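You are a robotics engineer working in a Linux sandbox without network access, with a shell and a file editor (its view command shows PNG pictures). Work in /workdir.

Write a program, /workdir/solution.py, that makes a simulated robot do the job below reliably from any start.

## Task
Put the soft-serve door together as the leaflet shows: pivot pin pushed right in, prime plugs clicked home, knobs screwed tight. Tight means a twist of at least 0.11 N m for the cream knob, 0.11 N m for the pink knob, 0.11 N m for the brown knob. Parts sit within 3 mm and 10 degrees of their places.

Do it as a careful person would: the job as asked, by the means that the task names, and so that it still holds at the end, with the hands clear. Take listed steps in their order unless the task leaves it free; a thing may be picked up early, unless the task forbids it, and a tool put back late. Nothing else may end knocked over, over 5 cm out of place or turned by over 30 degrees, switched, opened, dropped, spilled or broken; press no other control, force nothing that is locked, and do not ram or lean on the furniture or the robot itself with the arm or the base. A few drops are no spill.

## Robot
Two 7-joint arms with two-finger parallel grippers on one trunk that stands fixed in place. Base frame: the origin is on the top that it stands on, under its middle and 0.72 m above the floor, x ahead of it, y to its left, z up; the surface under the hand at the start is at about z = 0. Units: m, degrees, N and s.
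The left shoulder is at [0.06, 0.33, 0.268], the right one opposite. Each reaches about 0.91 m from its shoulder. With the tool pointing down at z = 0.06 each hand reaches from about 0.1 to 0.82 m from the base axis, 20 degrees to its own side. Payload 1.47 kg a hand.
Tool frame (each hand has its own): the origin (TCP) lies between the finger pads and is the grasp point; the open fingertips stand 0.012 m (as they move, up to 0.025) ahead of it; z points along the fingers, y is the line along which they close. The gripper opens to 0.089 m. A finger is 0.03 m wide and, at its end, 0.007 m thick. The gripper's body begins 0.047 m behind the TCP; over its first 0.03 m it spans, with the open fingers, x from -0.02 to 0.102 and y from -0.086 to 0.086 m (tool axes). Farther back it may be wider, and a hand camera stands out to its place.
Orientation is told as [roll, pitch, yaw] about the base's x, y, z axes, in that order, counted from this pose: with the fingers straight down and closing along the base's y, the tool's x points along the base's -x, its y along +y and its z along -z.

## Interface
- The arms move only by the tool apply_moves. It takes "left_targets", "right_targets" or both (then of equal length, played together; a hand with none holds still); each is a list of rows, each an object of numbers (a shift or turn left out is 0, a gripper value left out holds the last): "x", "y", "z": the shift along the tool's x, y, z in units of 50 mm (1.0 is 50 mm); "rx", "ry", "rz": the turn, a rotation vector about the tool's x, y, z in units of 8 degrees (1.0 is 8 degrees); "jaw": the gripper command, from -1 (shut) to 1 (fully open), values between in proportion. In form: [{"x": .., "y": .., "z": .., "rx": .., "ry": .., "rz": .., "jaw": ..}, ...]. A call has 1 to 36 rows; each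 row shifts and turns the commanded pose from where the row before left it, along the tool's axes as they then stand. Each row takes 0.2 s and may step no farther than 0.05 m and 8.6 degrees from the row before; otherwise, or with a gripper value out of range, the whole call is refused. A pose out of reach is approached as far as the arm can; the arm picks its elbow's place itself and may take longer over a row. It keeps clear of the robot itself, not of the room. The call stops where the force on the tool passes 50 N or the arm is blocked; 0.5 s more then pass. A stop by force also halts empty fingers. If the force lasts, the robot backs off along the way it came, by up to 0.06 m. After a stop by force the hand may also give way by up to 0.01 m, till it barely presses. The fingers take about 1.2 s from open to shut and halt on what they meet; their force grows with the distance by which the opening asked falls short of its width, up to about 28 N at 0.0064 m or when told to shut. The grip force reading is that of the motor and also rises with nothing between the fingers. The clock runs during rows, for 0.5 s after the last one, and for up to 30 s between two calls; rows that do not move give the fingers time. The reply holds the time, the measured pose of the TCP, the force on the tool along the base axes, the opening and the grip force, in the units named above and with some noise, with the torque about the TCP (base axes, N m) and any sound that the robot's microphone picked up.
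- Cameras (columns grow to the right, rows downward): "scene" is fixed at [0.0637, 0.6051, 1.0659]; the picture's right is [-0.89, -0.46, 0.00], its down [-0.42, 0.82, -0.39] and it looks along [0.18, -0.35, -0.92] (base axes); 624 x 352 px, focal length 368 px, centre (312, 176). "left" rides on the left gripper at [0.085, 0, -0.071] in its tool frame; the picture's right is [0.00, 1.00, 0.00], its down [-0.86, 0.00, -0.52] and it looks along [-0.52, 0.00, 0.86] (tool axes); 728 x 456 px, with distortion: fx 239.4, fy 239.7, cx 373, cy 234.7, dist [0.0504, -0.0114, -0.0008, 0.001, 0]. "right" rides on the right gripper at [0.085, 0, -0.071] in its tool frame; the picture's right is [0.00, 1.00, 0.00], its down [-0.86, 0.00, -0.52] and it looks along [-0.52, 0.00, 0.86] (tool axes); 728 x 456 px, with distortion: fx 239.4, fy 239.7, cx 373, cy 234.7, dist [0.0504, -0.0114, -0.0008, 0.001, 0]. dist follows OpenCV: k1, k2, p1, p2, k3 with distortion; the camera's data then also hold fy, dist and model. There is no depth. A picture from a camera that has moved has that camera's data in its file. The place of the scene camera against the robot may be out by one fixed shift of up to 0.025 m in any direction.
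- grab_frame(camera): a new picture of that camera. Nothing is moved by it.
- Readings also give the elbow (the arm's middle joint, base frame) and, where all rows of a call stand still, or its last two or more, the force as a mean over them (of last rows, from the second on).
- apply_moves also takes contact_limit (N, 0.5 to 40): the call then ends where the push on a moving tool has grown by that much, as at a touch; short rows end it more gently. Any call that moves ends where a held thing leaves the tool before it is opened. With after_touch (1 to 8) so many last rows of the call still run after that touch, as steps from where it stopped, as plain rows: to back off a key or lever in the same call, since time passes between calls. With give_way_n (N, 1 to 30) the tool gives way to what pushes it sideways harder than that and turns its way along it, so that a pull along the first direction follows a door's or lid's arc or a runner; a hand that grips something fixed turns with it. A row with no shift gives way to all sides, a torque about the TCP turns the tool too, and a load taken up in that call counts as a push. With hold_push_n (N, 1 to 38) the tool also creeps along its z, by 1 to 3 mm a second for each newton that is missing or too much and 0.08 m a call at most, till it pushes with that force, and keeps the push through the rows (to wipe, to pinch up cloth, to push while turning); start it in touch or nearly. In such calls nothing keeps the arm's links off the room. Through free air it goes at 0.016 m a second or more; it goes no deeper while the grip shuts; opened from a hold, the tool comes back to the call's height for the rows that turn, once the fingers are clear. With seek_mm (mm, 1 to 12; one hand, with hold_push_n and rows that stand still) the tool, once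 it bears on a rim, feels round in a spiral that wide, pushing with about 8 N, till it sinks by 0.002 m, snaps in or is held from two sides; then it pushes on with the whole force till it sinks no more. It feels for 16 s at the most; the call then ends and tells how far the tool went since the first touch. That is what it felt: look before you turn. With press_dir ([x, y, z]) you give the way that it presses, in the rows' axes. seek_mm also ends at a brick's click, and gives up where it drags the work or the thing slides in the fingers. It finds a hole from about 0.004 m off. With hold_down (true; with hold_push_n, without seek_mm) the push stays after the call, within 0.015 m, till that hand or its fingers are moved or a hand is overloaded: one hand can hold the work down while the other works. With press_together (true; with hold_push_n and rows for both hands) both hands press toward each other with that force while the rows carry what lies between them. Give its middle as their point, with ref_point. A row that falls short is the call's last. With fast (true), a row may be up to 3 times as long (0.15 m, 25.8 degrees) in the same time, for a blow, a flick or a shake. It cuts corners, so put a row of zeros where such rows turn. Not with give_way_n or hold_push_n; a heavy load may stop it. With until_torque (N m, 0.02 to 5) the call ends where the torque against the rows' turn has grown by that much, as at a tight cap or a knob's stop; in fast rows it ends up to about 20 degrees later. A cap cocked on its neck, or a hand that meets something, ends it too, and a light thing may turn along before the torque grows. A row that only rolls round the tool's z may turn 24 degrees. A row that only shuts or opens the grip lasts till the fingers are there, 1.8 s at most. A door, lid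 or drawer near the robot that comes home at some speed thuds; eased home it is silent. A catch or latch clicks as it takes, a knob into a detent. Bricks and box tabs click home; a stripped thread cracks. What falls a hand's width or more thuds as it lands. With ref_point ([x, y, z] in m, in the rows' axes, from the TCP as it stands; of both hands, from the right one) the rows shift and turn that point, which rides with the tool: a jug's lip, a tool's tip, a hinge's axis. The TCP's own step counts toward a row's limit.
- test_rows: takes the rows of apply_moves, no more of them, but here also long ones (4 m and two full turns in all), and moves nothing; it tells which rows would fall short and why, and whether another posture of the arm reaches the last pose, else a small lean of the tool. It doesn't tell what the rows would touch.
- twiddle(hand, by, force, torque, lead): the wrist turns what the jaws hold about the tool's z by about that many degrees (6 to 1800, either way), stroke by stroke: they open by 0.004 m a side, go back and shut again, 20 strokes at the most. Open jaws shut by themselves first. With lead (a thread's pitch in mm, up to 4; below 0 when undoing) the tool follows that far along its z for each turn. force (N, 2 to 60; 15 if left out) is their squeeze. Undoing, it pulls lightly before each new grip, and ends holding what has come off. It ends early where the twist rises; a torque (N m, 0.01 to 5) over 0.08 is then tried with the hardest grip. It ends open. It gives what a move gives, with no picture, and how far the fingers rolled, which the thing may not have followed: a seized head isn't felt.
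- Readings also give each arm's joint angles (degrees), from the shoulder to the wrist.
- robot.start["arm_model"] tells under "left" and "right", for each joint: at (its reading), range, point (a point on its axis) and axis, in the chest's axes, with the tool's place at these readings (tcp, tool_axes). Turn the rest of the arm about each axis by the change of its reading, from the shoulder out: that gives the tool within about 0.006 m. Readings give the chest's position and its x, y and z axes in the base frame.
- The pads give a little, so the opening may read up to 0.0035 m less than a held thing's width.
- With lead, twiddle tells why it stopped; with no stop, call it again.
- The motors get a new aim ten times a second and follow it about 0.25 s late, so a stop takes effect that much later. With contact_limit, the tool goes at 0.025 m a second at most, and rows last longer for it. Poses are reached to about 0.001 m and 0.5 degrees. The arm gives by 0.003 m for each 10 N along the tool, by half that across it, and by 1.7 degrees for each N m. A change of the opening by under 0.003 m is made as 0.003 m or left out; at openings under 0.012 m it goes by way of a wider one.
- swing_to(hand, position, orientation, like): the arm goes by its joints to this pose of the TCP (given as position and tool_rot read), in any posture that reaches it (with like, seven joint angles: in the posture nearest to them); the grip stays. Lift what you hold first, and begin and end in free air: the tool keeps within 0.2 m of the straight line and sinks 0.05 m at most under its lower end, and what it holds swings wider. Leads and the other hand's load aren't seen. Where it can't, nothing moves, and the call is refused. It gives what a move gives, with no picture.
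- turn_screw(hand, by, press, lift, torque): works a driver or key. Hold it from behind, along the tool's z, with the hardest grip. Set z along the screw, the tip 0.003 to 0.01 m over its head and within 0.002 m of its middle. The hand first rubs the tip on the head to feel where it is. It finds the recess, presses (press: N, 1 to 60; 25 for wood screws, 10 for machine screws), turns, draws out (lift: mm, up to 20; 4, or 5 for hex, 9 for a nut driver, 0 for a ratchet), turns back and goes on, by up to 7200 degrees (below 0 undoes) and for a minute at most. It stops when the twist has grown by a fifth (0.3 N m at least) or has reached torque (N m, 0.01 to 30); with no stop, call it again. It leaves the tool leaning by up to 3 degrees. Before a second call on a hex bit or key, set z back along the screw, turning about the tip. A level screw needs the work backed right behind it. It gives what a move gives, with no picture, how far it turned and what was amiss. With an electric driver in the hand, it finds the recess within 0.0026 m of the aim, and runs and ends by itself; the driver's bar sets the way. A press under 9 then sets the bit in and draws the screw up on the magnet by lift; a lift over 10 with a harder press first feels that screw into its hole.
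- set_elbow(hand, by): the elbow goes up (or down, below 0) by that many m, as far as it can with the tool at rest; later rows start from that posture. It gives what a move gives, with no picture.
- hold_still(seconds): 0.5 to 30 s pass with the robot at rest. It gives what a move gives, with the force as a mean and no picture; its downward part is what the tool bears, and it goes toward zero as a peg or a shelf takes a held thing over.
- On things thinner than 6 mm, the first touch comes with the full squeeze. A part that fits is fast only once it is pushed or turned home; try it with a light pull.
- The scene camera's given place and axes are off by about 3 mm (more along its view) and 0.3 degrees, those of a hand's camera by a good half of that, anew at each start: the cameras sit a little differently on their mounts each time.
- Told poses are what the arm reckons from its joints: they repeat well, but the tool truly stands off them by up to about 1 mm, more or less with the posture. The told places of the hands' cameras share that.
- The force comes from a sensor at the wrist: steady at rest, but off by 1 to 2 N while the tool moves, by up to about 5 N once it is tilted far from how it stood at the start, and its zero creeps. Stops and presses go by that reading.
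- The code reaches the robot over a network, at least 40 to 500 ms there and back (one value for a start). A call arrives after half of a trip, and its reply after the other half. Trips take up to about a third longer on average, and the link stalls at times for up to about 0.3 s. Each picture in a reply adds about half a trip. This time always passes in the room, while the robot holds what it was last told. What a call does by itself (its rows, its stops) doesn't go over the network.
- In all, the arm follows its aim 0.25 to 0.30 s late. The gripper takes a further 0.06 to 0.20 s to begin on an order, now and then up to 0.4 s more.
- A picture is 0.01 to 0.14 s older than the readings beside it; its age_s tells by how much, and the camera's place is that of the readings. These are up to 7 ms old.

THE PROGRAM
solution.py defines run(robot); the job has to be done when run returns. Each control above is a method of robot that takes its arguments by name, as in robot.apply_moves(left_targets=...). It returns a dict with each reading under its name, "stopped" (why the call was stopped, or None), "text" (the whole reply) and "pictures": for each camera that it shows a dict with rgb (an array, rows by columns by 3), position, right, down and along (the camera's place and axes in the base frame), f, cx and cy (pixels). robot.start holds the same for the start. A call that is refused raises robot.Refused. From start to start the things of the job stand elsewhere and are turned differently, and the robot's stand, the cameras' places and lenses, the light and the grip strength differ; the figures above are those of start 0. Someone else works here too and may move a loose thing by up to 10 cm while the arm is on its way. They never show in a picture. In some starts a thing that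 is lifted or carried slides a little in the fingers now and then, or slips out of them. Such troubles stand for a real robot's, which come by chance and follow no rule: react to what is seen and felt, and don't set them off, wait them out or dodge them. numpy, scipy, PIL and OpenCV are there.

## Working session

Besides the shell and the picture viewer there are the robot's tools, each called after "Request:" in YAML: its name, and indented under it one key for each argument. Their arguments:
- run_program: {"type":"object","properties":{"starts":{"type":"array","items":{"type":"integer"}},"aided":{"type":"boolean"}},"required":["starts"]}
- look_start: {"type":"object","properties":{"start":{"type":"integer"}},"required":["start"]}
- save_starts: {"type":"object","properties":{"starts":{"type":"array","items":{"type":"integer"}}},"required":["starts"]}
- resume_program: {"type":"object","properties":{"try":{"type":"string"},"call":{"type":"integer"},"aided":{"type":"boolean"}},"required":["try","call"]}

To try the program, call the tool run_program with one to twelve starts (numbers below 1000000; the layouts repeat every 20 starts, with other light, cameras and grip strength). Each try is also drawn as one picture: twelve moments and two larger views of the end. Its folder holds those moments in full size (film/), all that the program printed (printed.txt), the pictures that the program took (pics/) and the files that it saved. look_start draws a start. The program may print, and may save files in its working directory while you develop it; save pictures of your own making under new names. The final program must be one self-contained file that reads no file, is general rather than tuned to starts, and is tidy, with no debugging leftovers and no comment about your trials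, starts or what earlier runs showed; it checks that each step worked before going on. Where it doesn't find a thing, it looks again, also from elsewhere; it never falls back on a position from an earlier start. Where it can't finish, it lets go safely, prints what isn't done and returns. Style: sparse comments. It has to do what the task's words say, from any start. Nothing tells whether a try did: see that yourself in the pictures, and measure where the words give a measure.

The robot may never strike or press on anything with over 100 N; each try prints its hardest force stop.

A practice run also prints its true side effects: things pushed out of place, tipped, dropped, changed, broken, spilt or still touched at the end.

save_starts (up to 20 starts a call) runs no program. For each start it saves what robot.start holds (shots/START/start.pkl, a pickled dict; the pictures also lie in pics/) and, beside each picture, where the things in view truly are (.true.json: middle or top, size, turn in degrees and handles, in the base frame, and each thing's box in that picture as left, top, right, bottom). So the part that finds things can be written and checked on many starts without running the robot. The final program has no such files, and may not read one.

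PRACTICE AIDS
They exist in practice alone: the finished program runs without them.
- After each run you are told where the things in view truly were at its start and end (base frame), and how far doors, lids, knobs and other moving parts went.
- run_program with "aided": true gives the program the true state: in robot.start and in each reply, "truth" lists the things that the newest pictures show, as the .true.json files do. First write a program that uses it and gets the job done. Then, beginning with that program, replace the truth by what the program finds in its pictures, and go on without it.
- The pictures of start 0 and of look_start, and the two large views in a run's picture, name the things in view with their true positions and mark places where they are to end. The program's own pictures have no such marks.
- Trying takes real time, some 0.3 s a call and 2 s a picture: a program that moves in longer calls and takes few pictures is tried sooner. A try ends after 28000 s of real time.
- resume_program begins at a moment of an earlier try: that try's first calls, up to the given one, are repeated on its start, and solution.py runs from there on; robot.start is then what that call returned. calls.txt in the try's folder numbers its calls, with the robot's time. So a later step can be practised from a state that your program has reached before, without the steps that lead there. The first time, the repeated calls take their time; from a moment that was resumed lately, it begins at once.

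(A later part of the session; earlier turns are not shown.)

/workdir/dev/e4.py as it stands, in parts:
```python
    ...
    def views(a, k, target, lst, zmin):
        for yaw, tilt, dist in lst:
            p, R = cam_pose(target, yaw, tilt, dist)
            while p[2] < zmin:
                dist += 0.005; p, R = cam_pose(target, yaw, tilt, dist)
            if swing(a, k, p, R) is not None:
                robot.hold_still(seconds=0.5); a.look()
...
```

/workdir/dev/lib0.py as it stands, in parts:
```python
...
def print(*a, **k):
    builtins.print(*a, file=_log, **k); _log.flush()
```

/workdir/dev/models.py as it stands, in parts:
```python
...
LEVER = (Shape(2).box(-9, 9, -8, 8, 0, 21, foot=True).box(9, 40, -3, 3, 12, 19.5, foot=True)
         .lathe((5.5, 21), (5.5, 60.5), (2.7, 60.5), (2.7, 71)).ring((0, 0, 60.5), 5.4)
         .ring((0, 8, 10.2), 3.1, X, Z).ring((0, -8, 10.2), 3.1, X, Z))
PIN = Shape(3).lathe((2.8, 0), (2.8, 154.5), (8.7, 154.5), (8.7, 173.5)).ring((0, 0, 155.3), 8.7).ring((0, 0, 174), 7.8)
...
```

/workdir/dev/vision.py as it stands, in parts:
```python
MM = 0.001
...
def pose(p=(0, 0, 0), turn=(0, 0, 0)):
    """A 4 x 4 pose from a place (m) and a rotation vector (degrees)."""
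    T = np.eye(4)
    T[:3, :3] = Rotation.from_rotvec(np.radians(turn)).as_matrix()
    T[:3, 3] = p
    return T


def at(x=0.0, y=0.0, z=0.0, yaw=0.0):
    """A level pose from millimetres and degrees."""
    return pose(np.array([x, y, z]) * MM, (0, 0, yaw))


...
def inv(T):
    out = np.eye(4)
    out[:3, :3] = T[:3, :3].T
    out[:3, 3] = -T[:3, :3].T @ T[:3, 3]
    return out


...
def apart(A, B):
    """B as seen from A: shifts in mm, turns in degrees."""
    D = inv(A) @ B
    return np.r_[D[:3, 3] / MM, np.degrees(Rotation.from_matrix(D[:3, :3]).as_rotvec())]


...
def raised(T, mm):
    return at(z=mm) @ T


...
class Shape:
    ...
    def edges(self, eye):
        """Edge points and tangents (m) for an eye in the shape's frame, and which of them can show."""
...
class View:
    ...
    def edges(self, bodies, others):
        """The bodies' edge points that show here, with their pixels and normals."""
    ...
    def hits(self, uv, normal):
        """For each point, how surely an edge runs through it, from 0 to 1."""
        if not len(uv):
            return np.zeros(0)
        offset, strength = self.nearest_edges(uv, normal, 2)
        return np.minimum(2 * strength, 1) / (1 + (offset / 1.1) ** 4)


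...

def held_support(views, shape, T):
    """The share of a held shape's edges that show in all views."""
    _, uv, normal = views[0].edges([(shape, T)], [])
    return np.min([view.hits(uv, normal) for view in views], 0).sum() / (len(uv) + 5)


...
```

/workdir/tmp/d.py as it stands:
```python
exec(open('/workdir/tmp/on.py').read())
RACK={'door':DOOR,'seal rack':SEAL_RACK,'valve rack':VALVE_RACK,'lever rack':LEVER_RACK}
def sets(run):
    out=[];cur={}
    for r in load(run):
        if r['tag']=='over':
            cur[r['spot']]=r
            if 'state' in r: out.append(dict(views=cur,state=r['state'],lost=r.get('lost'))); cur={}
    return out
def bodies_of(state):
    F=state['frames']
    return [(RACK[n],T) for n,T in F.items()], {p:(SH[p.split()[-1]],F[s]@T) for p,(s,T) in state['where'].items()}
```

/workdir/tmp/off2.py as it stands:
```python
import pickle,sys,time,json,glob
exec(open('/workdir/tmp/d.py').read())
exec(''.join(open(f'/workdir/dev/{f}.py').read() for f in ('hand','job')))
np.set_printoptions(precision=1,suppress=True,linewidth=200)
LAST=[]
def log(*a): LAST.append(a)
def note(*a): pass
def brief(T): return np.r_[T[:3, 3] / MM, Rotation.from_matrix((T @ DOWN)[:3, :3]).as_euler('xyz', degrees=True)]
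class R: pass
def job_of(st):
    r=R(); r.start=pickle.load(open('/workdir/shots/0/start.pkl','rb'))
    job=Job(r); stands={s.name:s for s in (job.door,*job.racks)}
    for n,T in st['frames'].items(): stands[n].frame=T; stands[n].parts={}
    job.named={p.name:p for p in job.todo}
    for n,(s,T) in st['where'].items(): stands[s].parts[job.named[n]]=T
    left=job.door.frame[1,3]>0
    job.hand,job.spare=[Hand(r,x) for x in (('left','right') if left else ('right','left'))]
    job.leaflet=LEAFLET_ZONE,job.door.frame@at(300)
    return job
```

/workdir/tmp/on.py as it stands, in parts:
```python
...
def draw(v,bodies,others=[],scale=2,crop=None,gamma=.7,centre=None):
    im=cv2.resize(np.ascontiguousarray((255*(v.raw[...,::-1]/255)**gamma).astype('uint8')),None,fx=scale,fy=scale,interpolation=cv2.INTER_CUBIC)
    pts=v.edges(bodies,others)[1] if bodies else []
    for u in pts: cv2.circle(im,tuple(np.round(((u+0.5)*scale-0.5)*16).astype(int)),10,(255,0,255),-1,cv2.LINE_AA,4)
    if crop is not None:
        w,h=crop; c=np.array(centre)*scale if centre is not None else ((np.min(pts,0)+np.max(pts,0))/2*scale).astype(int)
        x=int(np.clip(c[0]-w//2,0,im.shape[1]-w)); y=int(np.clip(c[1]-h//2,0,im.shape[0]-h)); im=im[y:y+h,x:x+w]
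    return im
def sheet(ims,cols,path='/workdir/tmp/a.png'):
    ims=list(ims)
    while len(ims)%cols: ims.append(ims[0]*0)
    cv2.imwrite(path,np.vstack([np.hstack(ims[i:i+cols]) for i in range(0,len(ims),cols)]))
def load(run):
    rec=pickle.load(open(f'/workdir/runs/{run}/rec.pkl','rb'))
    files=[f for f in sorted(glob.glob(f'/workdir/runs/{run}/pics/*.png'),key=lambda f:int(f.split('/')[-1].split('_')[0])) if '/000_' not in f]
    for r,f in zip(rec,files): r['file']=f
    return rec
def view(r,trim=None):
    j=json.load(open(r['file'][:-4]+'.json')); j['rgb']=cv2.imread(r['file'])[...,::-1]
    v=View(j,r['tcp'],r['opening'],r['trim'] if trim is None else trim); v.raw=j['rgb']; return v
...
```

View /workdir/tmp/a.png

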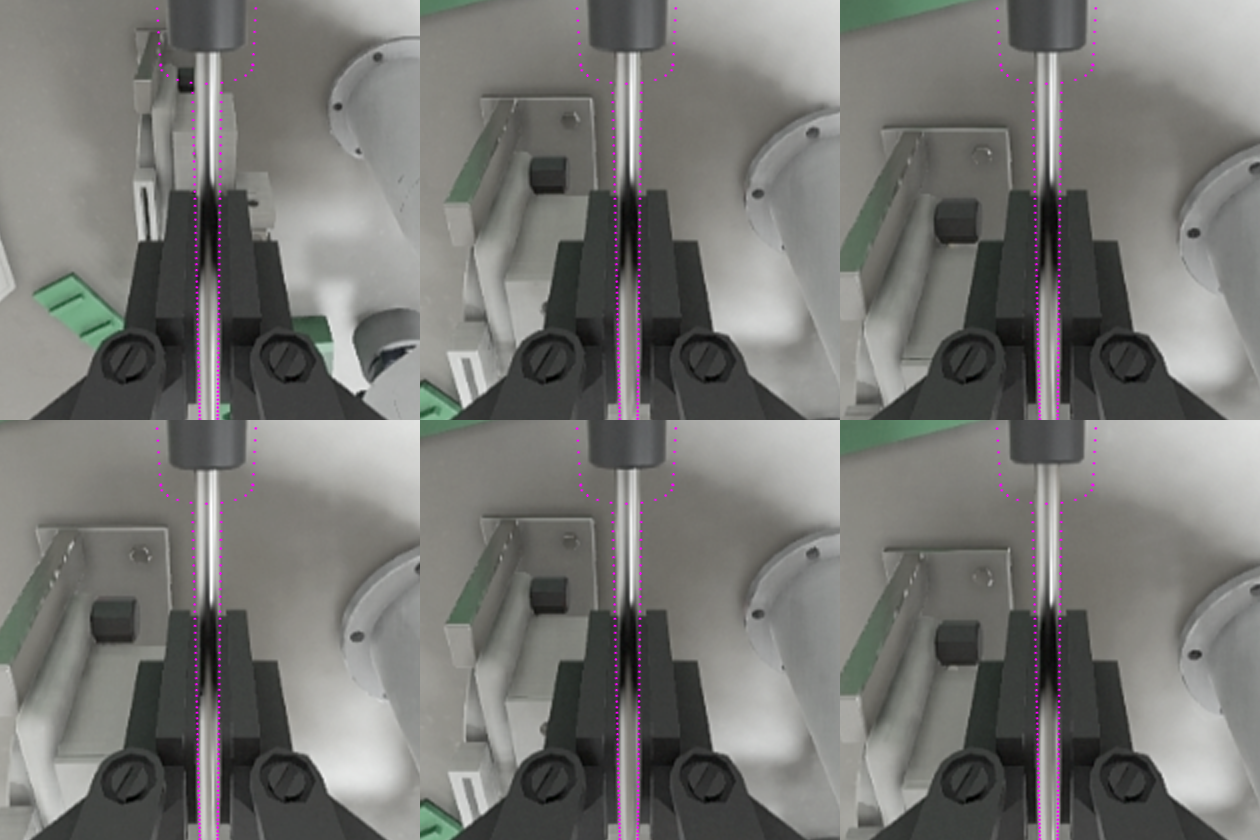

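```bash
cd /workdir; cat > tmp/v2.py <<'E'
exec(open('/workdir/tmp/off2.py').read())
R_=load('053_start133'); ims=[]
for i,j in ((102,101),(106,105)):
    V=[view(R_[i]),view(R_[j])]; g=R_[102]['grip']; tool=V[0].tool; T=tool@inv(g); pinch=tool@at(z=13)
    S={(a,mm,d):held_support(V,PIN,raised(pinch@pose(turn=a*Y)@inv(pinch)@T@at(z=mm),-d)) for a in range(-50,51,2) for mm in range(-12,13,2) for d in (0,4,8)}
    b=sorted(S,key=lambda k:-S[k])[:6]; print([(k,round(S[k],2)) for k in b],S[0,0,0])
    a,mm,d=b[0]; ims.append(draw(V[0],[(PIN,raised(pinch@pose(turn=a*Y)@inv(pinch)@T@at(z=mm),-d))],scale=2,crop=(420,900),centre=(373,228)))
ims.append(draw(view(R_[100]),[],scale=2,crop=(420,900),centre=(373,228)))
sheet(ims,3)
E
python3 tmp/v2.py
```

```text
[((-14, 0, 8), np.float64(0.52)), ((-14, -2, 8), np.float64(0.52)), ((-16, 0, 8), np.float64(0.52)), ((-16, -2, 8), np.float64(0.52)), ((-18, -2, 4), np.float64(0.51)), ((-18, 0, 4), np.float64(0.51))] 0.3552915131097672
[((-20, 2, 4), np.float64(0.54)), ((-22, 2, 4), np.float64(0.53)), ((-16, 0, 8), np.float64(0.52)), ((-18, 2, 4), np.float64(0.52)), ((-14, 0, 8), np.float64(0.52)), ((-22, -2, 4), np.float64(0.52))] 0.38898012834678
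```

View /workdir/tmp/a.png

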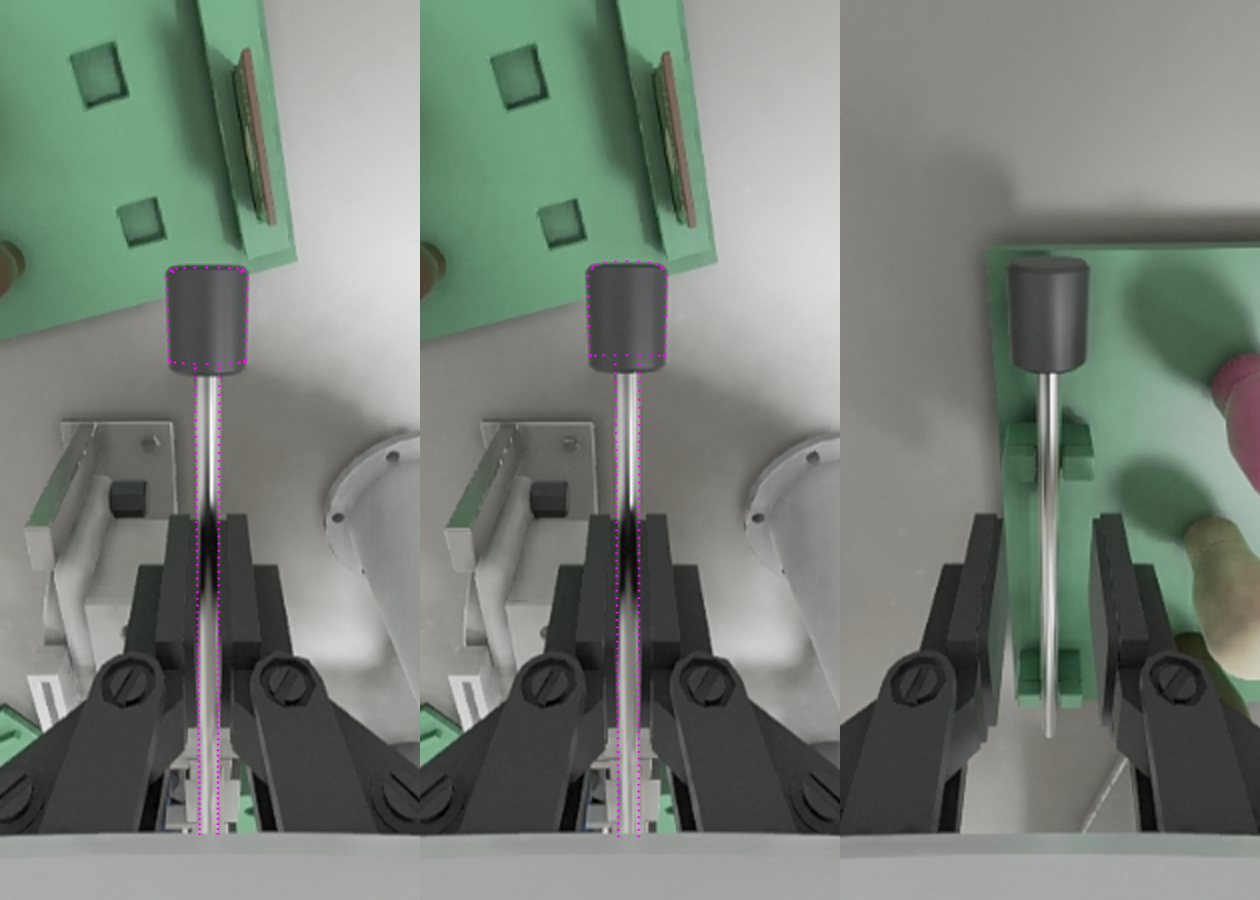

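```bash
cd /workdir; awk '/PART right lever/{p=1} p' runs/053_start134/log.txt | sed -n '14,56p' | sed -E 's/ q \[[^]]*\]//; s/ +/ /g' | cut -c1-200; cat > tmp/v2.py <<'E'
exec(open('/workdir/tmp/off2.py').read())
R_=load('053_start134'); ims=[]
I=[i for i,r in enumerate(R_) if r.get('part')=='right lever' and r['tag'] in('high','low','stuck')][:5]; print(I)
for i in I:
    r=R_[i]; v=view(r)
    ims.append(draw(v,[(LEVER,v.tool@inv(r['grip']))],scale=3,crop=(300,620),centre=(373,250)))
sheet(ims,5)
E
python3 tmp/v2.py
```

```text
463 move<approach [ 230.3 -533.4 58.4 -0.2 0. -161.1] w 24.8 0.1 F [0.0, -0.2, 0.5] 
464 jaws<take [ 230.2 -533.2 58.3 -0.1 -0. -161.1] w 10.9 27.9 F [-0.2, -0.2, -0.1] 
466 move<take [ 230.7 -533.2 75.2 -0.1 0.1 -161.1] w 10.9 6.2 F [-0.3, -0.1, 0.4] 
467 move<rise [ 230.6 -533.7 330.2 -0.2 -0. -161. ] w 10.9 28.0 F [0.3, -0.2, -0.6] 
470 swing<travel<insert [ 232.2 -205. 329.9 0. 0. 179.9] w 10.9 27.8 F [0.3, 0.0, -0.6] 
470 picture 81
471 move<insert [ 202.3 -205.5 259.8 0. 0.1 179.9] w 10.9 27.6 F [0.0, -0.1, -0.7] 
471 picture 82
474 move<insert [ 202.6 -205.5 220.5 0. 0.1 180. ] w 10.9 28.0 F [0.1, -0.3, -0.7] 
474 picture 83
475 move<insert [ 202.6 -205.5 216.2 0.1 -0. 179.9] w 10.9 27.7 F [0.2, -0.2, -0.4] 
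478 move<insert [ 202.8 -205.5 204.6 0. 0. 179.9] w 10.9 28.4 F [0.3, 0.2, -0.6] stopped in row 9 (right hand): CONTACT
478 LEFT 15.6
487 seek<insert [ 204.2 -207. 200.7 -1.5 0.2 179.2] w 10.9 27.6 F [-0.5, 0.3, 1.3] the right tool went since the first touch: [0.0012, -0.0019, -0.0029] | stopped in row 3 (right hand): it sank and be
487 SEEK 11.7
502 seek<insert [ 198.2 -204.5 199.4 0. 0.4 180. ] w 10.9 27.9 F [0.2, -0.3, 1.4] the right tool went since the first touch: [-0.0061, 0.0025, -0.0013] | stopped in row 3 (right hand): it sank and bea
502 SEEK 10.4
516 seek<insert [ 194.5 -204.1 199.4 0.5 1.6 179.6] w 10.9 28.0 F [0.2, -0.5, 0.9] the right tool went since the first touch: [-0.0034, 0.0003, 0.0001] | stopped in row 3 (right hand): it sank and bea
516 SEEK 10.4
516 picture 84
518 move<insert [ 194.4 -204.3 220.4 0.5 1.6 179.6] w 10.9 27.8 F [-0.1, 0.3, -0.8] 
519 move<insert [ 194.5 -203.8 250. 0.5 1.5 179.6] w 10.9 27.9 F [-0.2, -0.1, -1.0] 
520 move<insert [ 233.2 -205.3 330.2 0. -0.2 179.9] w 10.9 27.7 F [0.1, 0.2, -1.1] 
520 picture 85
521 move<insert [ 202.4 -205.1 259.9 0. -0. 180. ] w 10.9 28.1 F [0.2, 0.1, -0.5] 
521 picture 86
521 SLIDE [ 0. 0. -20. 0. 0. 0.] [0.44, 0.6, 0.46]
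524 move<insert [ 203.1 -205. 239.7 0. -0.1 180. ] w 10.9 27.4 F [0.4, 0.4, -0.4] 
524 picture 87
525 move<insert [ 203. -204.9 236.3 0. 0. 179.9] w 10.9 27.6 F [-0.6, 0.0, -0.4] 
529 move<insert [ 202.9 -205.1 205.5 0. -0.1 179.9] w 10.9 27.9 F [-0.2, 0.3, -0.4] 
529 LEFT -3.5
530 jaws<insert [ 203. -205.1 205.6 0. -0. 180. ] w 22.0 0.1 F [-0.3, 0.0, 0.4] heard: thud
531 move<settle [ 202.8 -204.8 283. -0.1 0.1 179.9] w 22.0 0.0 F [-0.1, -0.2, 0.4] 
532 move<settle [ 202.8 -204.8 282.9 0. -0.1 179.9] w 22.0 0.1 F [-0.1, -0.2, -0.1] 
532 picture 88
532 STANDS 19.5 0.39 0.08 None
532 NOTE it is not to be seen
533 move<rise [ 202.4 -205.1 329.6 0. 0. 179.9] w 22.0 0.1 F [0.2, 0.1, 0.1] 
535 jaws<retrieve [ 202.5 -205. 329.5 0. 0. 179.9] w 88.7 0.1 F [0.0, 0.2, 0.2] 
538 swing<travel<refind [ 279.7 -481.7 329.9 -0.1 -0. 179.9] w 88.7 0.1 F [-0.3, 0.1, -0.1] 
538 picture 89
538 FIND lever rack [ 212.1 -480.2 -0.4 18.6] [(np.float64(0.9), 600), (np.float64(0.9), 600), (np.float64(0.9), 600)]
[82, 83, 84, 86, 87]
```

View /workdir/tmp/a.png

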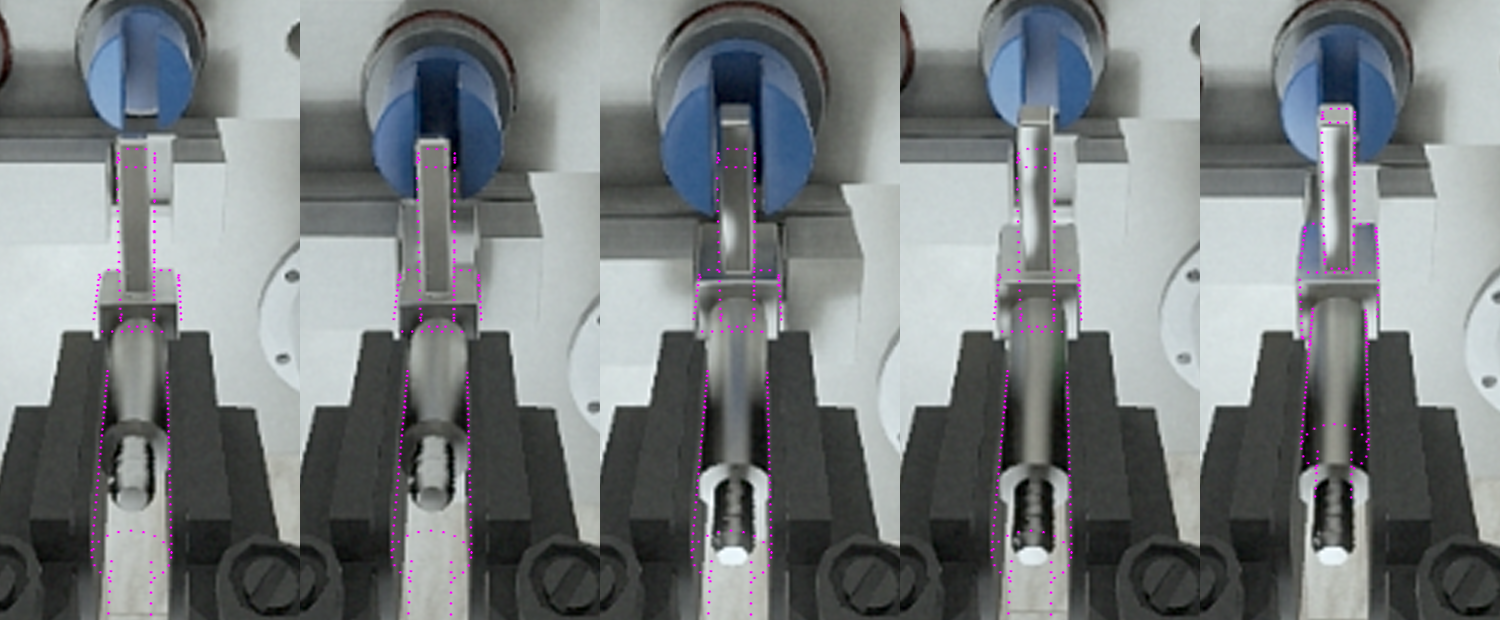

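```bash
cd /workdir; cat > tmp/c22.py <<'E'
exec(open('/workdir/tmp/off2.py').read())
def cases(run,sorts):
    R_=load(run); prev=None
    for i,r in enumerate(R_):
        if r['tag']=='high' and r['part'].split()[-1] in sorts and R_[i-1]['tag']=='cruise':
            nxt=next((x['tag'] for x in R_[i+2:i+3]),None)
            yield i,r,R_[i-1],R_[i+1],nxt
def climb(V,shape,tool,T,sort):
    down=tool[:3,:3]@(-tool[2,:3]*(1,0,1))*MM; pinch=tool@at(z=17 if sort!='pin' else 13)
    def mv(p):
        mm,a,x,yaw=p
        return pose(down*mm)@pinch@at(x)@pose(turn=a*Y)@inv(pinch)@T@at(yaw=yaw)
    f=lru_cache(None)(lambda p:held_support(V,shape,mv(p)))
    G=sorted(((mm,a,0,0) for mm in np.arange(0,25,2.) for a in range(-36,37,3)),key=lambda p:-f(p))[:4]+[(0,0,0,0)]
    out=[]
    for p in G:
        for s in (2,1,.5):
            while True:
                N=[tuple(np.array(p)+s*k*e) for e in np.diag((1,1.5,.7,1.5*(sort in('lever','valve')))) for k in (-1,1)]
                q=max(N,key=f)
                if f(q)<=f(p): break
                p=q
        out.append((f(p),p))
    return f((0,0,0,0)),out[-1],max(out),mv
if sys.argv[0].endswith('c22.py'):
  out=[]
  for run in sys.argv[3:]:
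    run=run.split('/')[-1]
    for i,r,c,low,nxt in cases(run,sys.argv[2].split(',')):
        V=[view(r),view(c)]; sort=r['part'].split()[-1]; T=V[0].tool@inv(r['grip'])
        s0,near,best,_=climb(V,SH[sort],V[0].tool,T,sort)
        out.append((run,i,r['part'],nxt,s0,near,best,apart(T,V[0].tool@inv(low.get('grip',r['grip'])))))
  pickle.dump(out,open(sys.argv[1],'wb'))
E
time (python3 tmp/c22.py tmp/h1.pkl lever runs/053_* runs/046_* & python3 tmp/c22.py tmp/h2.pkl lever runs/050_* runs/044_*; wait)
cat > tmp/c23.py <<'E'
import pickle,numpy as np,sys
np.set_printoptions(precision=1,suppress=True)
o=pickle.load(open('/workdir/tmp/h1.pkl','rb'))+pickle.load(open('/workdir/tmp/h2.pkl','rb'))
print(len(o),'s0',np.percentile([x[4] for x in o],[5,25,50,75]).round(2).tolist())
for x in sorted(o,key=lambda x:-(x[6][0]-x[5][0]))[:int(sys.argv[1])]:
    print(x[0][:3]+x[0][9:],x[1],x[2][:1]+x[2].split()[-1][:3],x[3],f'{x[4]:.2f} near {x[5][0]:.2f}',np.array(x[5][1]),f'best {x[6][0]:.2f}',np.array(x[6][1]),'used',x[7][[2,4,5]])
E
python3 tmp/c23.py 26
```

```text
150 s0 [0.33, 0.41, 0.48, 0.53]
053124 71 llev done 0.40 near 0.45 [ 0.  -2.2 -1.4 -0.8] best 0.67 [ 10.  -39.8   0.    0. ] used [-0.  0. -0.]
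050122 77 llev done 0.26 near 0.48 [ 0.   0.8 -1.   3. ] best 0.69 [ 18.5 -36.   -1.4   5.2] used [ 0. -0.  3.]
053134 82 rlev stuck 0.37 near 0.56 [ 4.  -5.2  0.   2.2] best 0.75 [ 12.  -12.8   0.    2.2] used [-0.  0.  0.]
050121 74 llev done 0.54 near 0.56 [ 0.  -3.  -0.7  0. ] best 0.73 [ 11.  -38.2   0.    0.8] used [-0. -0.  0.]
053127 71 llev done 0.49 near 0.49 [0.  3.8 0.  0. ] best 0.64 [  9.5 -36.    0.    0. ] used [-0.  0. -0.]
053126 71 llev done 0.52 near 0.56 [ 0.5 -2.2 -0.7  0.8] best 0.70 [ 10.  -38.2   0.3   0.8] used [ 0. -0. -0.]
046121 219 llev high 0.48 near 0.53 [ 0.  -2.2  0.   0.8] best 0.67 [ 10.5 -37.5   0.    0.8] used [0. 0. 0.]
050112 77 mlev stuck 0.34 near 0.53 [ 8.  -3.  -1.4 -3.8] best 0.66 [ 22.5 -29.2  -0.3  -3. ] used [-10.  -0.  -0.]
050102 71 llev done 0.49 near 0.58 [ 2.5  0.  -2.8  0.8] best 0.71 [ 12.  -39.   -1.4   0. ] used [-0.  0.  0.]
050122 73 llev stuck 0.35 near 0.47 [ 0.  -3.8 -0.3  3. ] best 0.60 [ 13.5 -31.5   0.    5.2] used [ 0.  0. -0.]
044121 73 llev done 0.51 near 0.53 [ 0.  -1.5  0.   0.8] best 0.63 [ 10.  -37.5   0.7   0. ] used [0. 0. 0.]
046113 94 rlev high 0.34 near 0.46 [ 0.  -3.  -0.3  2.2] best 0.57 [ 11.  -36.8   0.    0.8] used [0. 0. 0.]
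046122 236 rlev rack 0.49 near 0.54 [ 0.  -1.5  0.   0.8] best 0.64 [ 12.5 -36.8   0.    0. ] used [0. 0. 0.]
053128 71 llev done 0.47 near 0.54 [ 0.  -3.   0.   1.5] best 0.64 [ 16. -33.  -1.   3.] used [0. 0. 4.]
046121 80 llev high 0.51 near 0.59 [ 2.   2.2 -2.8  0.8] best 0.68 [ 11.  -38.2   0.    0.8] used [0. 0. 0.]
044119 78 mlev done 0.38 near 0.50 [ 0.5 -5.2  0.   2.2] best 0.59 [ 11.  -37.5  -0.3   0. ] used [0. 0. 0.]
05048 72 llev stuck 0.34 near 0.48 [ 0.  -3.  -0.3  2.2] best 0.57 [ 14.  -33.8  -1.    5.2] used [-0. -0. -0.]
046113 234 rlev high 0.41 near 0.49 [ 0.  -3.8 -0.3  0.8] best 0.57 [ 24.  -30.   -4.9   0. ] used [0. 0. 0.]
05014 88 rlev done 0.42 near 0.51 [ 0.  -3.  -0.3  0.8] best 0.59 [ 10.  -37.5   0.3   0. ] used [-0.  0.  0.]
053124 77 mlev done 0.29 near 0.43 [-2.   0.8  0.3 -2.2] best 0.51 [  2.  -29.2  -0.3  -2.2] used [ 0. -0. -0.]
046113 220 llev high 0.52 near 0.59 [ 0.  -1.5  0.   0.8] best 0.66 [ 10.  -37.5   0.    0. ] used [0. 0. 0.]
044123 77 mlev done 0.59 near 0.62 [ 0. -3. -1.  0.] best 0.69 [ 5.   1.5 -4.9  0. ] used [0. 0. 0.]
044116 77 mlev done 0.51 near 0.57 [ 0.  -3.  -1.4  0.8] best 0.64 [ 3.   0.  -3.5  0.8] used [0. 0. 0.]
053135 77 mlev done 0.47 near 0.59 [ 0.  -4.5 -2.8  0.8] best 0.65 [  9.  -38.2   0.7   0.8] used [ 0. -0.  0.]
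053131 83 rlev done 0.38 near 0.57 [ 0.5 -3.  -1.4  1.5] best 0.62 [ 11.5 -38.2  -0.3   0. ] used [-0. -0.  0.]
044120 77 mlev done 0.43 near 0.58 [ 0.  -2.2  0.   1.5] best 0.63 [  4.  -18.   -0.7   1.5] used [0. 0. 0.]
real	1m22.231s
user	2m14.397s
sys	0m0.294s
```

```bash
cd /workdir; cat > tmp/v2.py <<'E'
exec(open('/workdir/tmp/c22.py').read().split("if sys.argv[0]")[0])
ims=[]
for run,i,p in (('053_start124',71,(0,0,0,0)),('053_start127',71,(0,0,0,0)),('050_start121',74,(0,0,0,0)),('053_start134',82,(12,-12.8,0,2.2)),('050_start112',77,(10,0,0,-3)),('053_start124',71,(10,-39,0,0))):
    r=load(run)[i]; v=view(r); tool=v.tool; T=tool@inv(r['grip']); down=tool[:3,:3]@(-tool[2,:3]*(1,0,1))*MM; pinch=tool@at(z=17)
    mm,a,x,yaw=p; T=pose(down*mm)@pinch@at(x)@pose(turn=a*Y)@inv(pinch)@T@at(yaw=yaw)
    ims.append(draw(v,[(LEVER,T)],scale=3,crop=(240,760),centre=(373,290)))
sheet(ims,6)
E
python3 tmp/v2.py
```

```text
(no output)
```

View /workdir/tmp/a.png

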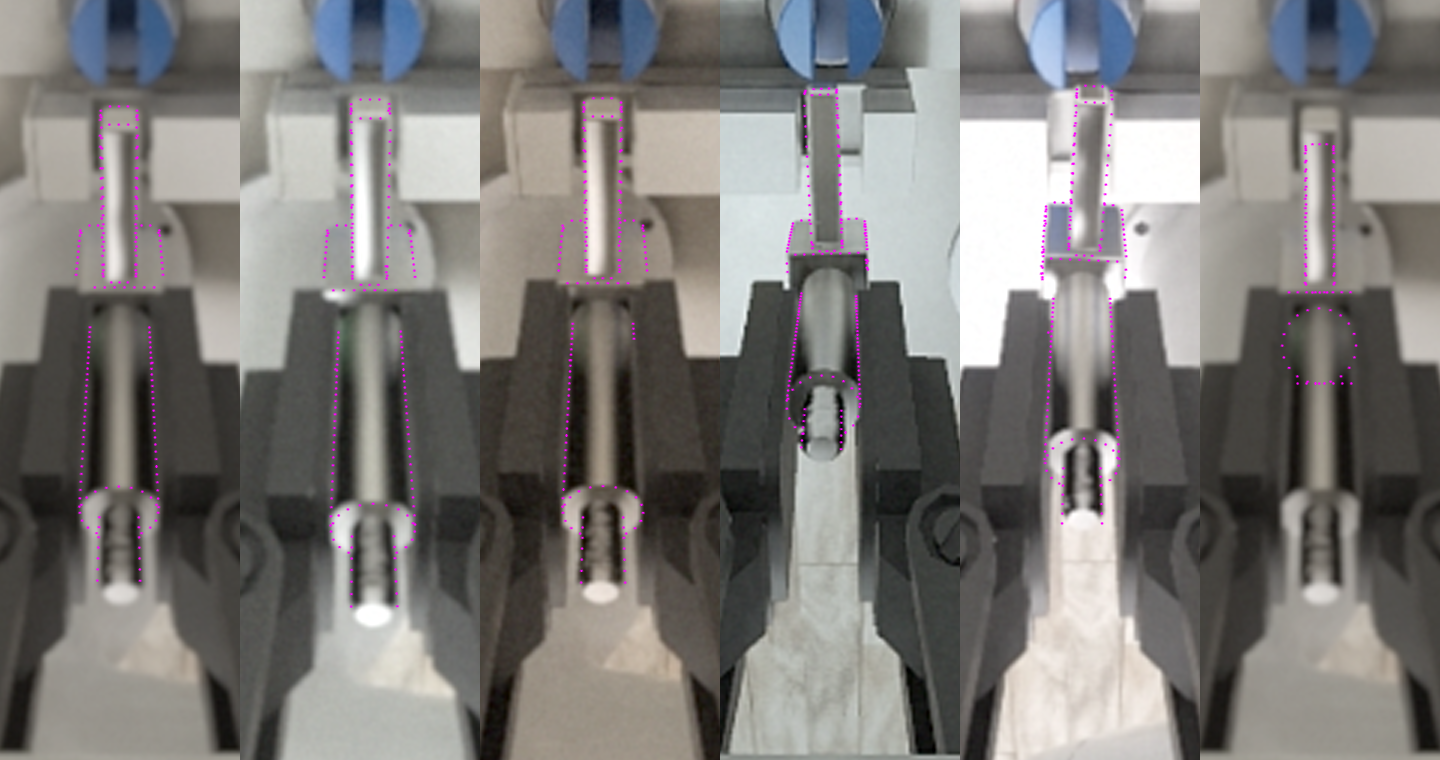

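```bash
cd /workdir; sed -i 's/\.ring((0, 0, 60.5), 5.4)$/.ring((0, 0, 60.5), 5.4).ring((0, 0, 71), 2.6)/' dev/models.py; grep -n "60.5), 5.4" dev/models.py; python3 - <<'E'
s=open('/workdir/tmp/c22.py').read()
s=s.replace("def climb(","""def held_support(views, shape, T):
    _, uv, normal = views[0].edges([(shape, T)], [])
    w = 1 + 2 * np.abs(normal[:, 1])
    return (np.min([view.hits(uv, normal) for view in views], 0) - 0.25) @ w / 100
def climb(""")
s=s.replace("range(-36,37,3)","range(-30,31,3)")
open('/workdir/tmp/c22.py','w').write(s)
E
time (python3 tmp/c22.py tmp/h1.pkl lever runs/053_* runs/046_* & python3 tmp/c22.py tmp/h2.pkl lever runs/050_* runs/044_*; wait); python3 tmp/c23.py 24
```

```text
61:         .lathe((5.5, 21), (5.5, 60.5), (2.7, 60.5), (2.7, 71)).ring((0, 0, 60.5), 5.4).ring((0, 0, 71), 2.6)
150 s0 [0.16, 0.44, 0.68, 0.85]
053134 86 rlev done 0.19 near 0.58 [4.5 1.5 0.3 1.5] best 1.61 [15.   5.2 -0.3  1.5] used [-20.  -0.  -0.]
053134 82 rlev stuck 0.19 near 0.74 [ 3.  -3.   0.   2.2] best 1.63 [ 13.  -13.5  -0.3   2.2] used [-0.  0.  0.]
050112 77 mlev stuck 0.06 near 0.42 [2.5 1.5 2.8 0. ] best 1.22 [11.  -2.2  0.  -4.5] used [-10.  -0.  -0.]
053132 71 llev stuck 0.44 near 1.41 [ 0.   0.   0.3 -5.2] best 1.73 [ 2. -3.  0. -3.] used [ 0. -0. -6.]
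046122 220 llev high 0.12 near 0.59 [ 0.  -6.8 -0.7  3. ] best 0.83 [ 13.  -31.5   0.    6. ] used [0. 0. 0.]
050122 73 llev stuck 0.39 near 0.65 [ 0.  -1.5  0.   2.2] best 0.88 [ 13.5 -31.5   0.    5.2] used [ 0.  0. -0.]
05048 76 llev done 0.03 near 0.36 [ 0.  -6.   0.3 -1.5] best 0.50 [4.  3.  0.  6.8] used [-0.  0.  6.]
044113 75 llev stuck 0.48 near 0.68 [ 0.  -4.5 -0.3 -3.8] best 0.80 [  2.  -12.8  -0.3  -3.8] used [0. 0. 0.]
046122 227 mlev high 0.77 near 0.81 [0.  0.  0.3 0. ] best 0.90 [ 0.  -6.8  0.   0.8] used [0. 0. 0.]
046113 82 llev rack 0.46 near 0.69 [ 0.  -1.5 -0.3  3. ] best 0.78 [  2.  -14.2   0.   -0.8] used [0. 0. 0.]
044113 79 llev done 0.54 near 0.66 [-2.   0.   0.7 -0.8] best 0.75 [  2.  -11.2  -0.3  -1.5] used [0. 0. 0.]
046122 89 mlev rack 0.40 near 0.73 [ 0.  -2.2  0.   5.2] best 0.81 [ 2.  -9.  -1.4  6.8] used [0. 0. 0.]
053130 77 mlev done 0.63 near 0.69 [ 0. -6.  0.  0.] best 0.77 [  2.  -13.5   0.    0. ] used [-0. -0. -0.]
053124 83 rlev done 0.34 near 0.87 [ 2.  -4.5 -0.7 -2.2] best 0.95 [ 4.  -3.  -2.1 -2.2] used [-0. -0. -0.]
046113 80 llev high 0.42 near 0.67 [ 0.  -0.8 -0.3  2.2] best 0.74 [  4.  -19.5  -0.3   1.5] used [0. 0. 0.]
046113 87 mlev high 0.68 near 0.96 [ 0.5  0.  -0.7  1.5] best 1.02 [ 4.   0.  -3.1  1.5] used [0. 0. 0.]
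053128 71 llev done 0.62 near 0.86 [-0.5 -3.   0.3  1.5] best 0.93 [ 12.5 -31.5   0.    3. ] used [0. 0. 4.]
044117 77 mlev done 0.22 near 0.88 [ 1.  -3.8 -0.7 -6.8] best 0.94 [ 2.  -3.  -1.4 -7.5] used [0. 0. 0.]
044115 77 mlev done 0.76 near 0.96 [ 0. -6.  0.  0.] best 1.02 [ 5.  -9.8 -1.4  0. ] used [0. 0. 0.]
046113 89 mlev rack 0.83 near 1.01 [ 0.  -1.5  0.  -0.8] best 1.06 [ 2.   0.  -1.8 -0.8] used [0. 0. 0.]
046113 234 rlev high 0.53 near 0.64 [ 0.  -6.   0.   0.8] best 0.69 [  4.5 -21.    0.    0.8] used [0. 0. 0.]
053124 77 mlev done 0.10 near 0.58 [  0.  -11.2   0.   -3. ] best 0.62 [  4.  -23.2   0.   -1.5] used [ 0. -0. -0.]
044121 83 mlev done 0.24 near 0.93 [ 0.   4.5 -0.3  3.8] best 0.96 [ 2.  10.5 -0.7  4.5] used [0. 0. 0.]
050102 83 rlev done 0.30 near 0.98 [ 0.  -1.5 -0.3  5.2] best 1.01 [ 2.  -1.5 -1.4  6. ] used [ 0.  -0.   6.5]
real	1m14.869s
user	2m1.789s
sys	0m0.208s
```

```bash
cd /workdir; sed -i "s/G=sorted(((mm,a,0,0) for mm in np.arange(0,25,2.) for a in range(-30,31,3)),key=lambda p:-f(p))\[:4\]+\[(0,0,0,0)\]/G=sorted(((mm,a,0,0) for mm in np.arange(0,25,2.) for a in range(-30,31,3)) if sort!='pin' else ((0,a,x,0) for x in range(-12,13,2) for a in range(-45,31,3)),key=lambda p:-f(p))[:4]+[(0,0,0,0)]/" tmp/c22.py; time (python3 tmp/c22.py tmp/h1.pkl pin,valve,plug,knob,liner runs/053_start13[2-4] runs/046_* & python3 tmp/c22.py tmp/h2.pkl pin,valve,plug,knob,liner runs/050_* runs/044_start1[12][123]; wait); cat > tmp/c23.py <<'E'
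import pickle,numpy as np,sys
np.set_printoptions(precision=1,suppress=True)
O=pickle.load(open('/workdir/tmp/h1.pkl','rb'))+pickle.load(open('/workdir/tmp/h2.pkl','rb'))
for s in sorted({x[2].split()[-1] for x in O}):
  o=[x for x in O if s in x[2]]
  print(s,len(o),'s0',np.percentile([x[4] for x in o],[5,25,50,75]).round(2).tolist())
  for x in sorted(o,key=lambda x:-(x[6][0]-x[5][0]))[:int(sys.argv[1])]:
    print(' ',x[0][:3]+x[0][9:],x[1],x[3],f'{x[4]:.2f} near {x[5][0]:.2f}',np.array(x[5][1]),f'best {x[6][0]:.2f}',np.array(x[6][1]),'used',x[7][[2,4,5]])
E
python3 tmp/c23.py 6
```

```text
knob 26 s0 [0.12, 0.33, 0.47, 0.57]
  050112 127 done 0.65 near 0.67 [ 0.  -0.8  0.   0. ] best 0.72 [-1.  -2.2  1.4  0. ] used [-0.  0. -0.]
  05014 130 done 0.36 near 0.71 [ 0.  -0.8 -1.4  0. ] best 0.73 [-1.  -1.5 -0.3  0. ] used [-0.  0.  0.]
  044113 127 done 0.54 near 0.62 [-1.  -1.5  1.   0. ] best 0.63 [-1.5 -2.2  1.4  0. ] used [0. 0. 0.]
  05048 136 done 0.44 near 0.56 [-1.  0.  0.  0.] best 0.57 [ 1.5 -2.2 -0.7  0. ] used [-0.  0.  0.]
  050102 119 done 0.48 near 0.54 [-1.   0.   0.7  0. ] best 0.54 [-1.   0.   0.7  0. ] used [0. 0. 0.]
  050102 125 done 0.50 near 0.62 [-2.   0.   0.7  0. ] best 0.62 [-2.   0.   0.7  0. ] used [ 0. -0.  0.]
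lever 91 s0 [0.19, 0.45, 0.66, 0.84]
  053134 86 done 0.19 near 0.58 [4.5 1.5 0.3 1.5] best 1.61 [15.   5.2 -0.3  1.5] used [-20.  -0.  -0.]
  053134 82 stuck 0.19 near 0.74 [ 3.  -3.   0.   2.2] best 1.63 [ 13.  -13.5  -0.3   2.2] used [-0.  0.  0.]
  053132 71 stuck 0.44 near 1.41 [ 0.   0.   0.3 -5.2] best 1.73 [ 2. -3.  0. -3.] used [ 0. -0. -6.]
  046122 220 high 0.12 near 0.59 [ 0.  -6.8 -0.7  3. ] best 0.83 [ 13.  -31.5   0.    6. ] used [0. 0. 0.]
  046122 227 high 0.77 near 0.81 [0.  0.  0.3 0. ] best 0.90 [ 0.  -6.8  0.   0.8] used [0. 0. 0.]
  046113 82 rack 0.46 near 0.69 [ 0.  -1.5 -0.3  3. ] best 0.78 [  2.  -14.2   0.   -0.8] used [0. 0. 0.]
liner 33 s0 [0.51, 0.68, 0.81, 0.94]
  050122 35 done 0.55 near 0.84 [0.  0.  0.7 0. ] best 1.25 [ 2.   0.8 -1.4  0. ] used [-0.  0.  0.]
  05048 35 done 0.76 near 0.78 [0.  0.8 0.  0. ] best 1.17 [ 2.   0.8 -2.1  0. ] used [-0.  0.  0.]
  044122 35 done 0.47 near 0.85 [0.5 0.  0.7 0. ] best 1.15 [ 2.   0.8 -1.   0. ] used [0. 0. 0.]
  044121 41 done 0.81 near 0.97 [ 1.   0.8 -0.3  0. ] best 1.06 [ 2.5  1.5 -1.4  0. ] used [0. 0. 0.]
  050121 35 done -0.32 near 0.85 [ 5.5  0.  -0.7  0. ] best 0.92 [ 6.   0.8 -1.4  0. ] used [-4.5 -0.   0. ]
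  044121 35 done 0.65 near 1.03 [ 1.   0.  -0.3  0. ] best 1.06 [ 2.   0.8 -1.4  0. ] used [0. 0. 0.]
pin 32 s0 [0.09, 0.16, 0.34, 0.53]
  044122 104 refind 0.10 near 0.10 [0 0 0 0] best 0.70 [-8.  30.  -8.3  0. ] used [0. 0. 0.]
  044121 158 stuck 0.08 near 0.14 [ 2.  -0.8  0.   0. ] best 0.55 [  0.5   6.  -12.    0. ] used [0. 0. 0.]
  044121 181 refind 0.33 near 0.42 [ 0.   0.  -1.4  0. ] best 0.83 [ 9.  30.8  5.7  0. ] used [0. 0. 0.]
  044121 143 refind 0.29 near 0.36 [ 0.   0.  -1.4  0. ] best 0.74 [ 6.5 33.  10.   0. ] used [0. 0. 0.]
  044121 162 done 0.10 near 0.22 [ 3.5  3.  -1.4  0. ] best 0.58 [ -0.5   3.  -12.    0. ] used [0. 0. 0.]
  044121 124 done 0.27 near 0.43 [3.5 0.  0.  0. ] best 0.60 [-3.  27.   8.7  0. ] used [0. 0. 0.]
plug 16 s0 [0.23, 0.32, 0.39, 0.46]
  044123 113 done 0.51 near 0.60 [ 0.  -2.2  0.   0. ] best 0.62 [ 0.   3.  -0.7  0. ] used [0. 0. 0.]
  050122 113 done 0.37 near 0.46 [ 0.5 -2.2 -0.3  0. ] best 0.46 [ 0.  -9.   0.7  0. ] used [-0. -0.  0.]
  050102 107 done 0.31 near 0.62 [ 1.5  0.  -2.4  0. ] best 0.63 [ 0.  -7.5 -0.3  0. ] used [ 0. -0.  0.]
  050102 113 done 0.23 near 0.77 [ 0.   0.8 -1.4  0. ] best 0.77 [ 0.   0.8 -1.4  0. ] used [ 0.  0. -0.]
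  050112 115 done 0.42 near 0.57 [ 0.   0.8 -0.7  0. ] best 0.57 [ 0.   0.8 -0.7  0. ] used [ 0. -0. -0.]
  050112 121 done 0.33 near 0.57 [ 0.   2.2 -0.7  0. ] best 0.57 [ 0.   2.2 -0.7  0. ] used [-0. -0.  0.]
valve 33 s0 [1.48, 1.77, 1.88, 2.01]
  044122 59 done 1.57 near 1.87 [ 0.   0.   0.7 -1.5] best 2.09 [ 2.   0.  -0.7 -2.2] used [0. 0. 0.]
  05014 70 done 1.57 near 1.72 [0.  0.8 0.  2.2] best 1.84 [ 2.   1.5 -1.8  1.5] used [-0.  0.  0.]
  044113 59 done 1.75 near 1.87 [ 0.   0.8 -0.3  0. ] best 1.93 [ 2.   1.5 -2.1  0. ] used [0. 0. 0.]
  050102 53 done 2.05 near 2.06 [ 0.   0.   0.  -0.8] best 2.06 [ 0.   0.   0.  -0.8] used [ 0. -0.  0.]
  050102 59 done 2.01 near 2.02 [-0.5  0.   0.   0. ] best 2.02 [-0.5  0.   0.   0. ] used [-0. -0. -0.]
  050102 65 done 1.88 near 2.03 [ 0.   0.  -0.3 -3.8] best 2.03 [ 0.   0.  -0.3 -3.8] used [0. 0. 0.]Traceback (most recent call last):
  File "/workdir/tmp/c22.py", line 33, in <module>
    for i,r,c,low,nxt in cases(run,sys.argv[2].split(',')):
                         ~~~~~^^^^^^^^^^^^^^^^^^^^^^^^^^^^
  File "/workdir/tmp/c22.py", line 7, in cases
    yield i,r,R_[i-1],R_[i+1],nxt
                      ~~^^^^^
IndexError: list index out of range

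real	1m24.255s
user	2m14.207s
sys	0m0.488s
```

```bash
cd /workdir; awk '/PLAN lie/{p=1} p' runs/053_start134/log.txt | sed -n '1,9p' | sed -E 's/ +/ /g' | cut -c1-260; grep -A3 'PLAN lie 6 71' runs/053_start134/log.txt | head -12 | sed -E 's/ +/ /g' | cut -c1-220; grep -B3 'grip missed' runs/053_start134/log.txt | sed -E 's/ +/ /g' | cut -c1-200; n=$(grep -n 'test_rows' runs/053_start134/calls.txt | wc -l); echo $n; python3 - <<'E'
import pickle
s=pickle.load(open('/workdir/shots/0/start.pkl','rb')); print(s['arm_model']['right']['range'])
E
```

```text
664 PLAN lie 6 11 [ 32. -218. 33. -8. -39. 11.] [5.9 3. ]
681 jaws<retrieve [ 55. -156.8 167.3 -0.1 0.1 -18.5] w 20.5 0.1 F [-0.2, 0.3, -0.3] q [ 90 -68 1 173 1 76 -71] 
682 move<rise [ 55.4 -157.5 330.4 -0. 0.1 -18.6] w 20.5 0.1 F [-0.1, -0.2, 0.1] q [ 90 -62 1 144 1 98 -71] 
684 swing<travel<retrieve [ 32.1 -215.6 330.9 -7.4 -38.6 11.3] w 20.5 0.1 F [-0.2, 0.2, 1.2] q [148 -50 2 142 -20 121 -45] 
685 move<travel [ 32.1 -215.6 330.7 -7.5 -38.6 11.2] w 20.5 0.0 F [-0.1, 0.3, 1.0] q [147 -50 2 142 -20 121 -46] 
685 PLAN lie 2.5 11 [ 32. -218. 31. -8. -39. 11.] [4.8 1.9]
690 jaws<retrieve [ 32.1 -215.6 330.7 -7.5 -38.6 11.2] w 20.5 0.1 F [0.0, 0.4, 1.1] q [147 -50 2 142 -20 121 -46] 
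691 swing<travel<retrieve [ 32.1 -215.6 330.7 -7.5 -38.6 11.2] w 20.5 0.2 F [-0.1, 0.3, 1.1] q [147 -50 2 142 -20 121 -46] 
691 NOTE it lies where the fingers cannot take it
1159 PLAN lie 6 71 [ 55. -221. 29. 4. -30. -85.] [13.3 -2.2]
1165 jaws<retrieve [ 31.8 -215.1 330. -7.6 -38.7 11. ] w 80.0 0.1 F [0.0, 0.8, 0.9] q [147 -50 3 142 -20 121 -46] 
1166 swing<travel<retrieve [ 54.3 -221.1 330.1 4. -30. -85.5] w 80.0 0.0 F [0.8, -0.8, 0.8] q [ 99 -46 0 137 -2 120 3] 
1167 move<travel [ 54.3 -221.2 330. 4.1 -30. -85.3] w 80.0 0.1 F [0.9, -0.6, 0.6] q [ 99 -46 0 137 -2 120 3] 
--
1205 PLAN lie 6 71 [ 50. -224. 29. 5. -30. -81.] [13.3 -2.2]
1215 jaws<retrieve [ 54.3 -157.5 168.4 -0.1 -0. -18.1] w 80.0 0.1 F [-0.3, 0.1, 0.0] q [ 91 -69 1 173 1 76 -71] 
1216 move<rise [ 54.3 -157. 329.9 0. -0. -18.1] w 80.0 0.0 F [0.0, -0.1, -0.3] q [ 90 -61 1 144 1 98 -72] 
1219 swing<travel<retrieve [ 49.5 -223.9 330.8 4.5 -29.9 -80.6] w 80.0 0.1 F [0.7, -0.8, 0.2] q [100 -47 2 137 -3 120 0] 
1185 jaws<take [ 55.2 -218.5 31.7 3.9 -29.6 -85.3] w 60.8 26.3 F [2.0, 0.9, 7.8] q [ 97 -19 0 174 -3 55 4] 
1185 jaws<take [ 55.2 -218.5 31.7 3.9 -29.6 -85.3] w 60.8 26.5 F [2.0, 1.1, 7.4] q [ 97 -19 0 174 -3 55 4] 
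1187 jaws<take [ 55.3 -218.7 31.7 3.9 -29.7 -85.3] w 80.0 0.1 F [0.7, -0.9, 0.5] q [ 97 -19 0 174 -3 55 4] 
1187 NOTE the grip missed it
163
[[-175.0, 175.0], [-116.0, 118.0], [-175.0, 175.0], [-3.0, 181.0], [-175.0, 175.0], [-95.0, 178.0], [-175.0, 175.0]]
```

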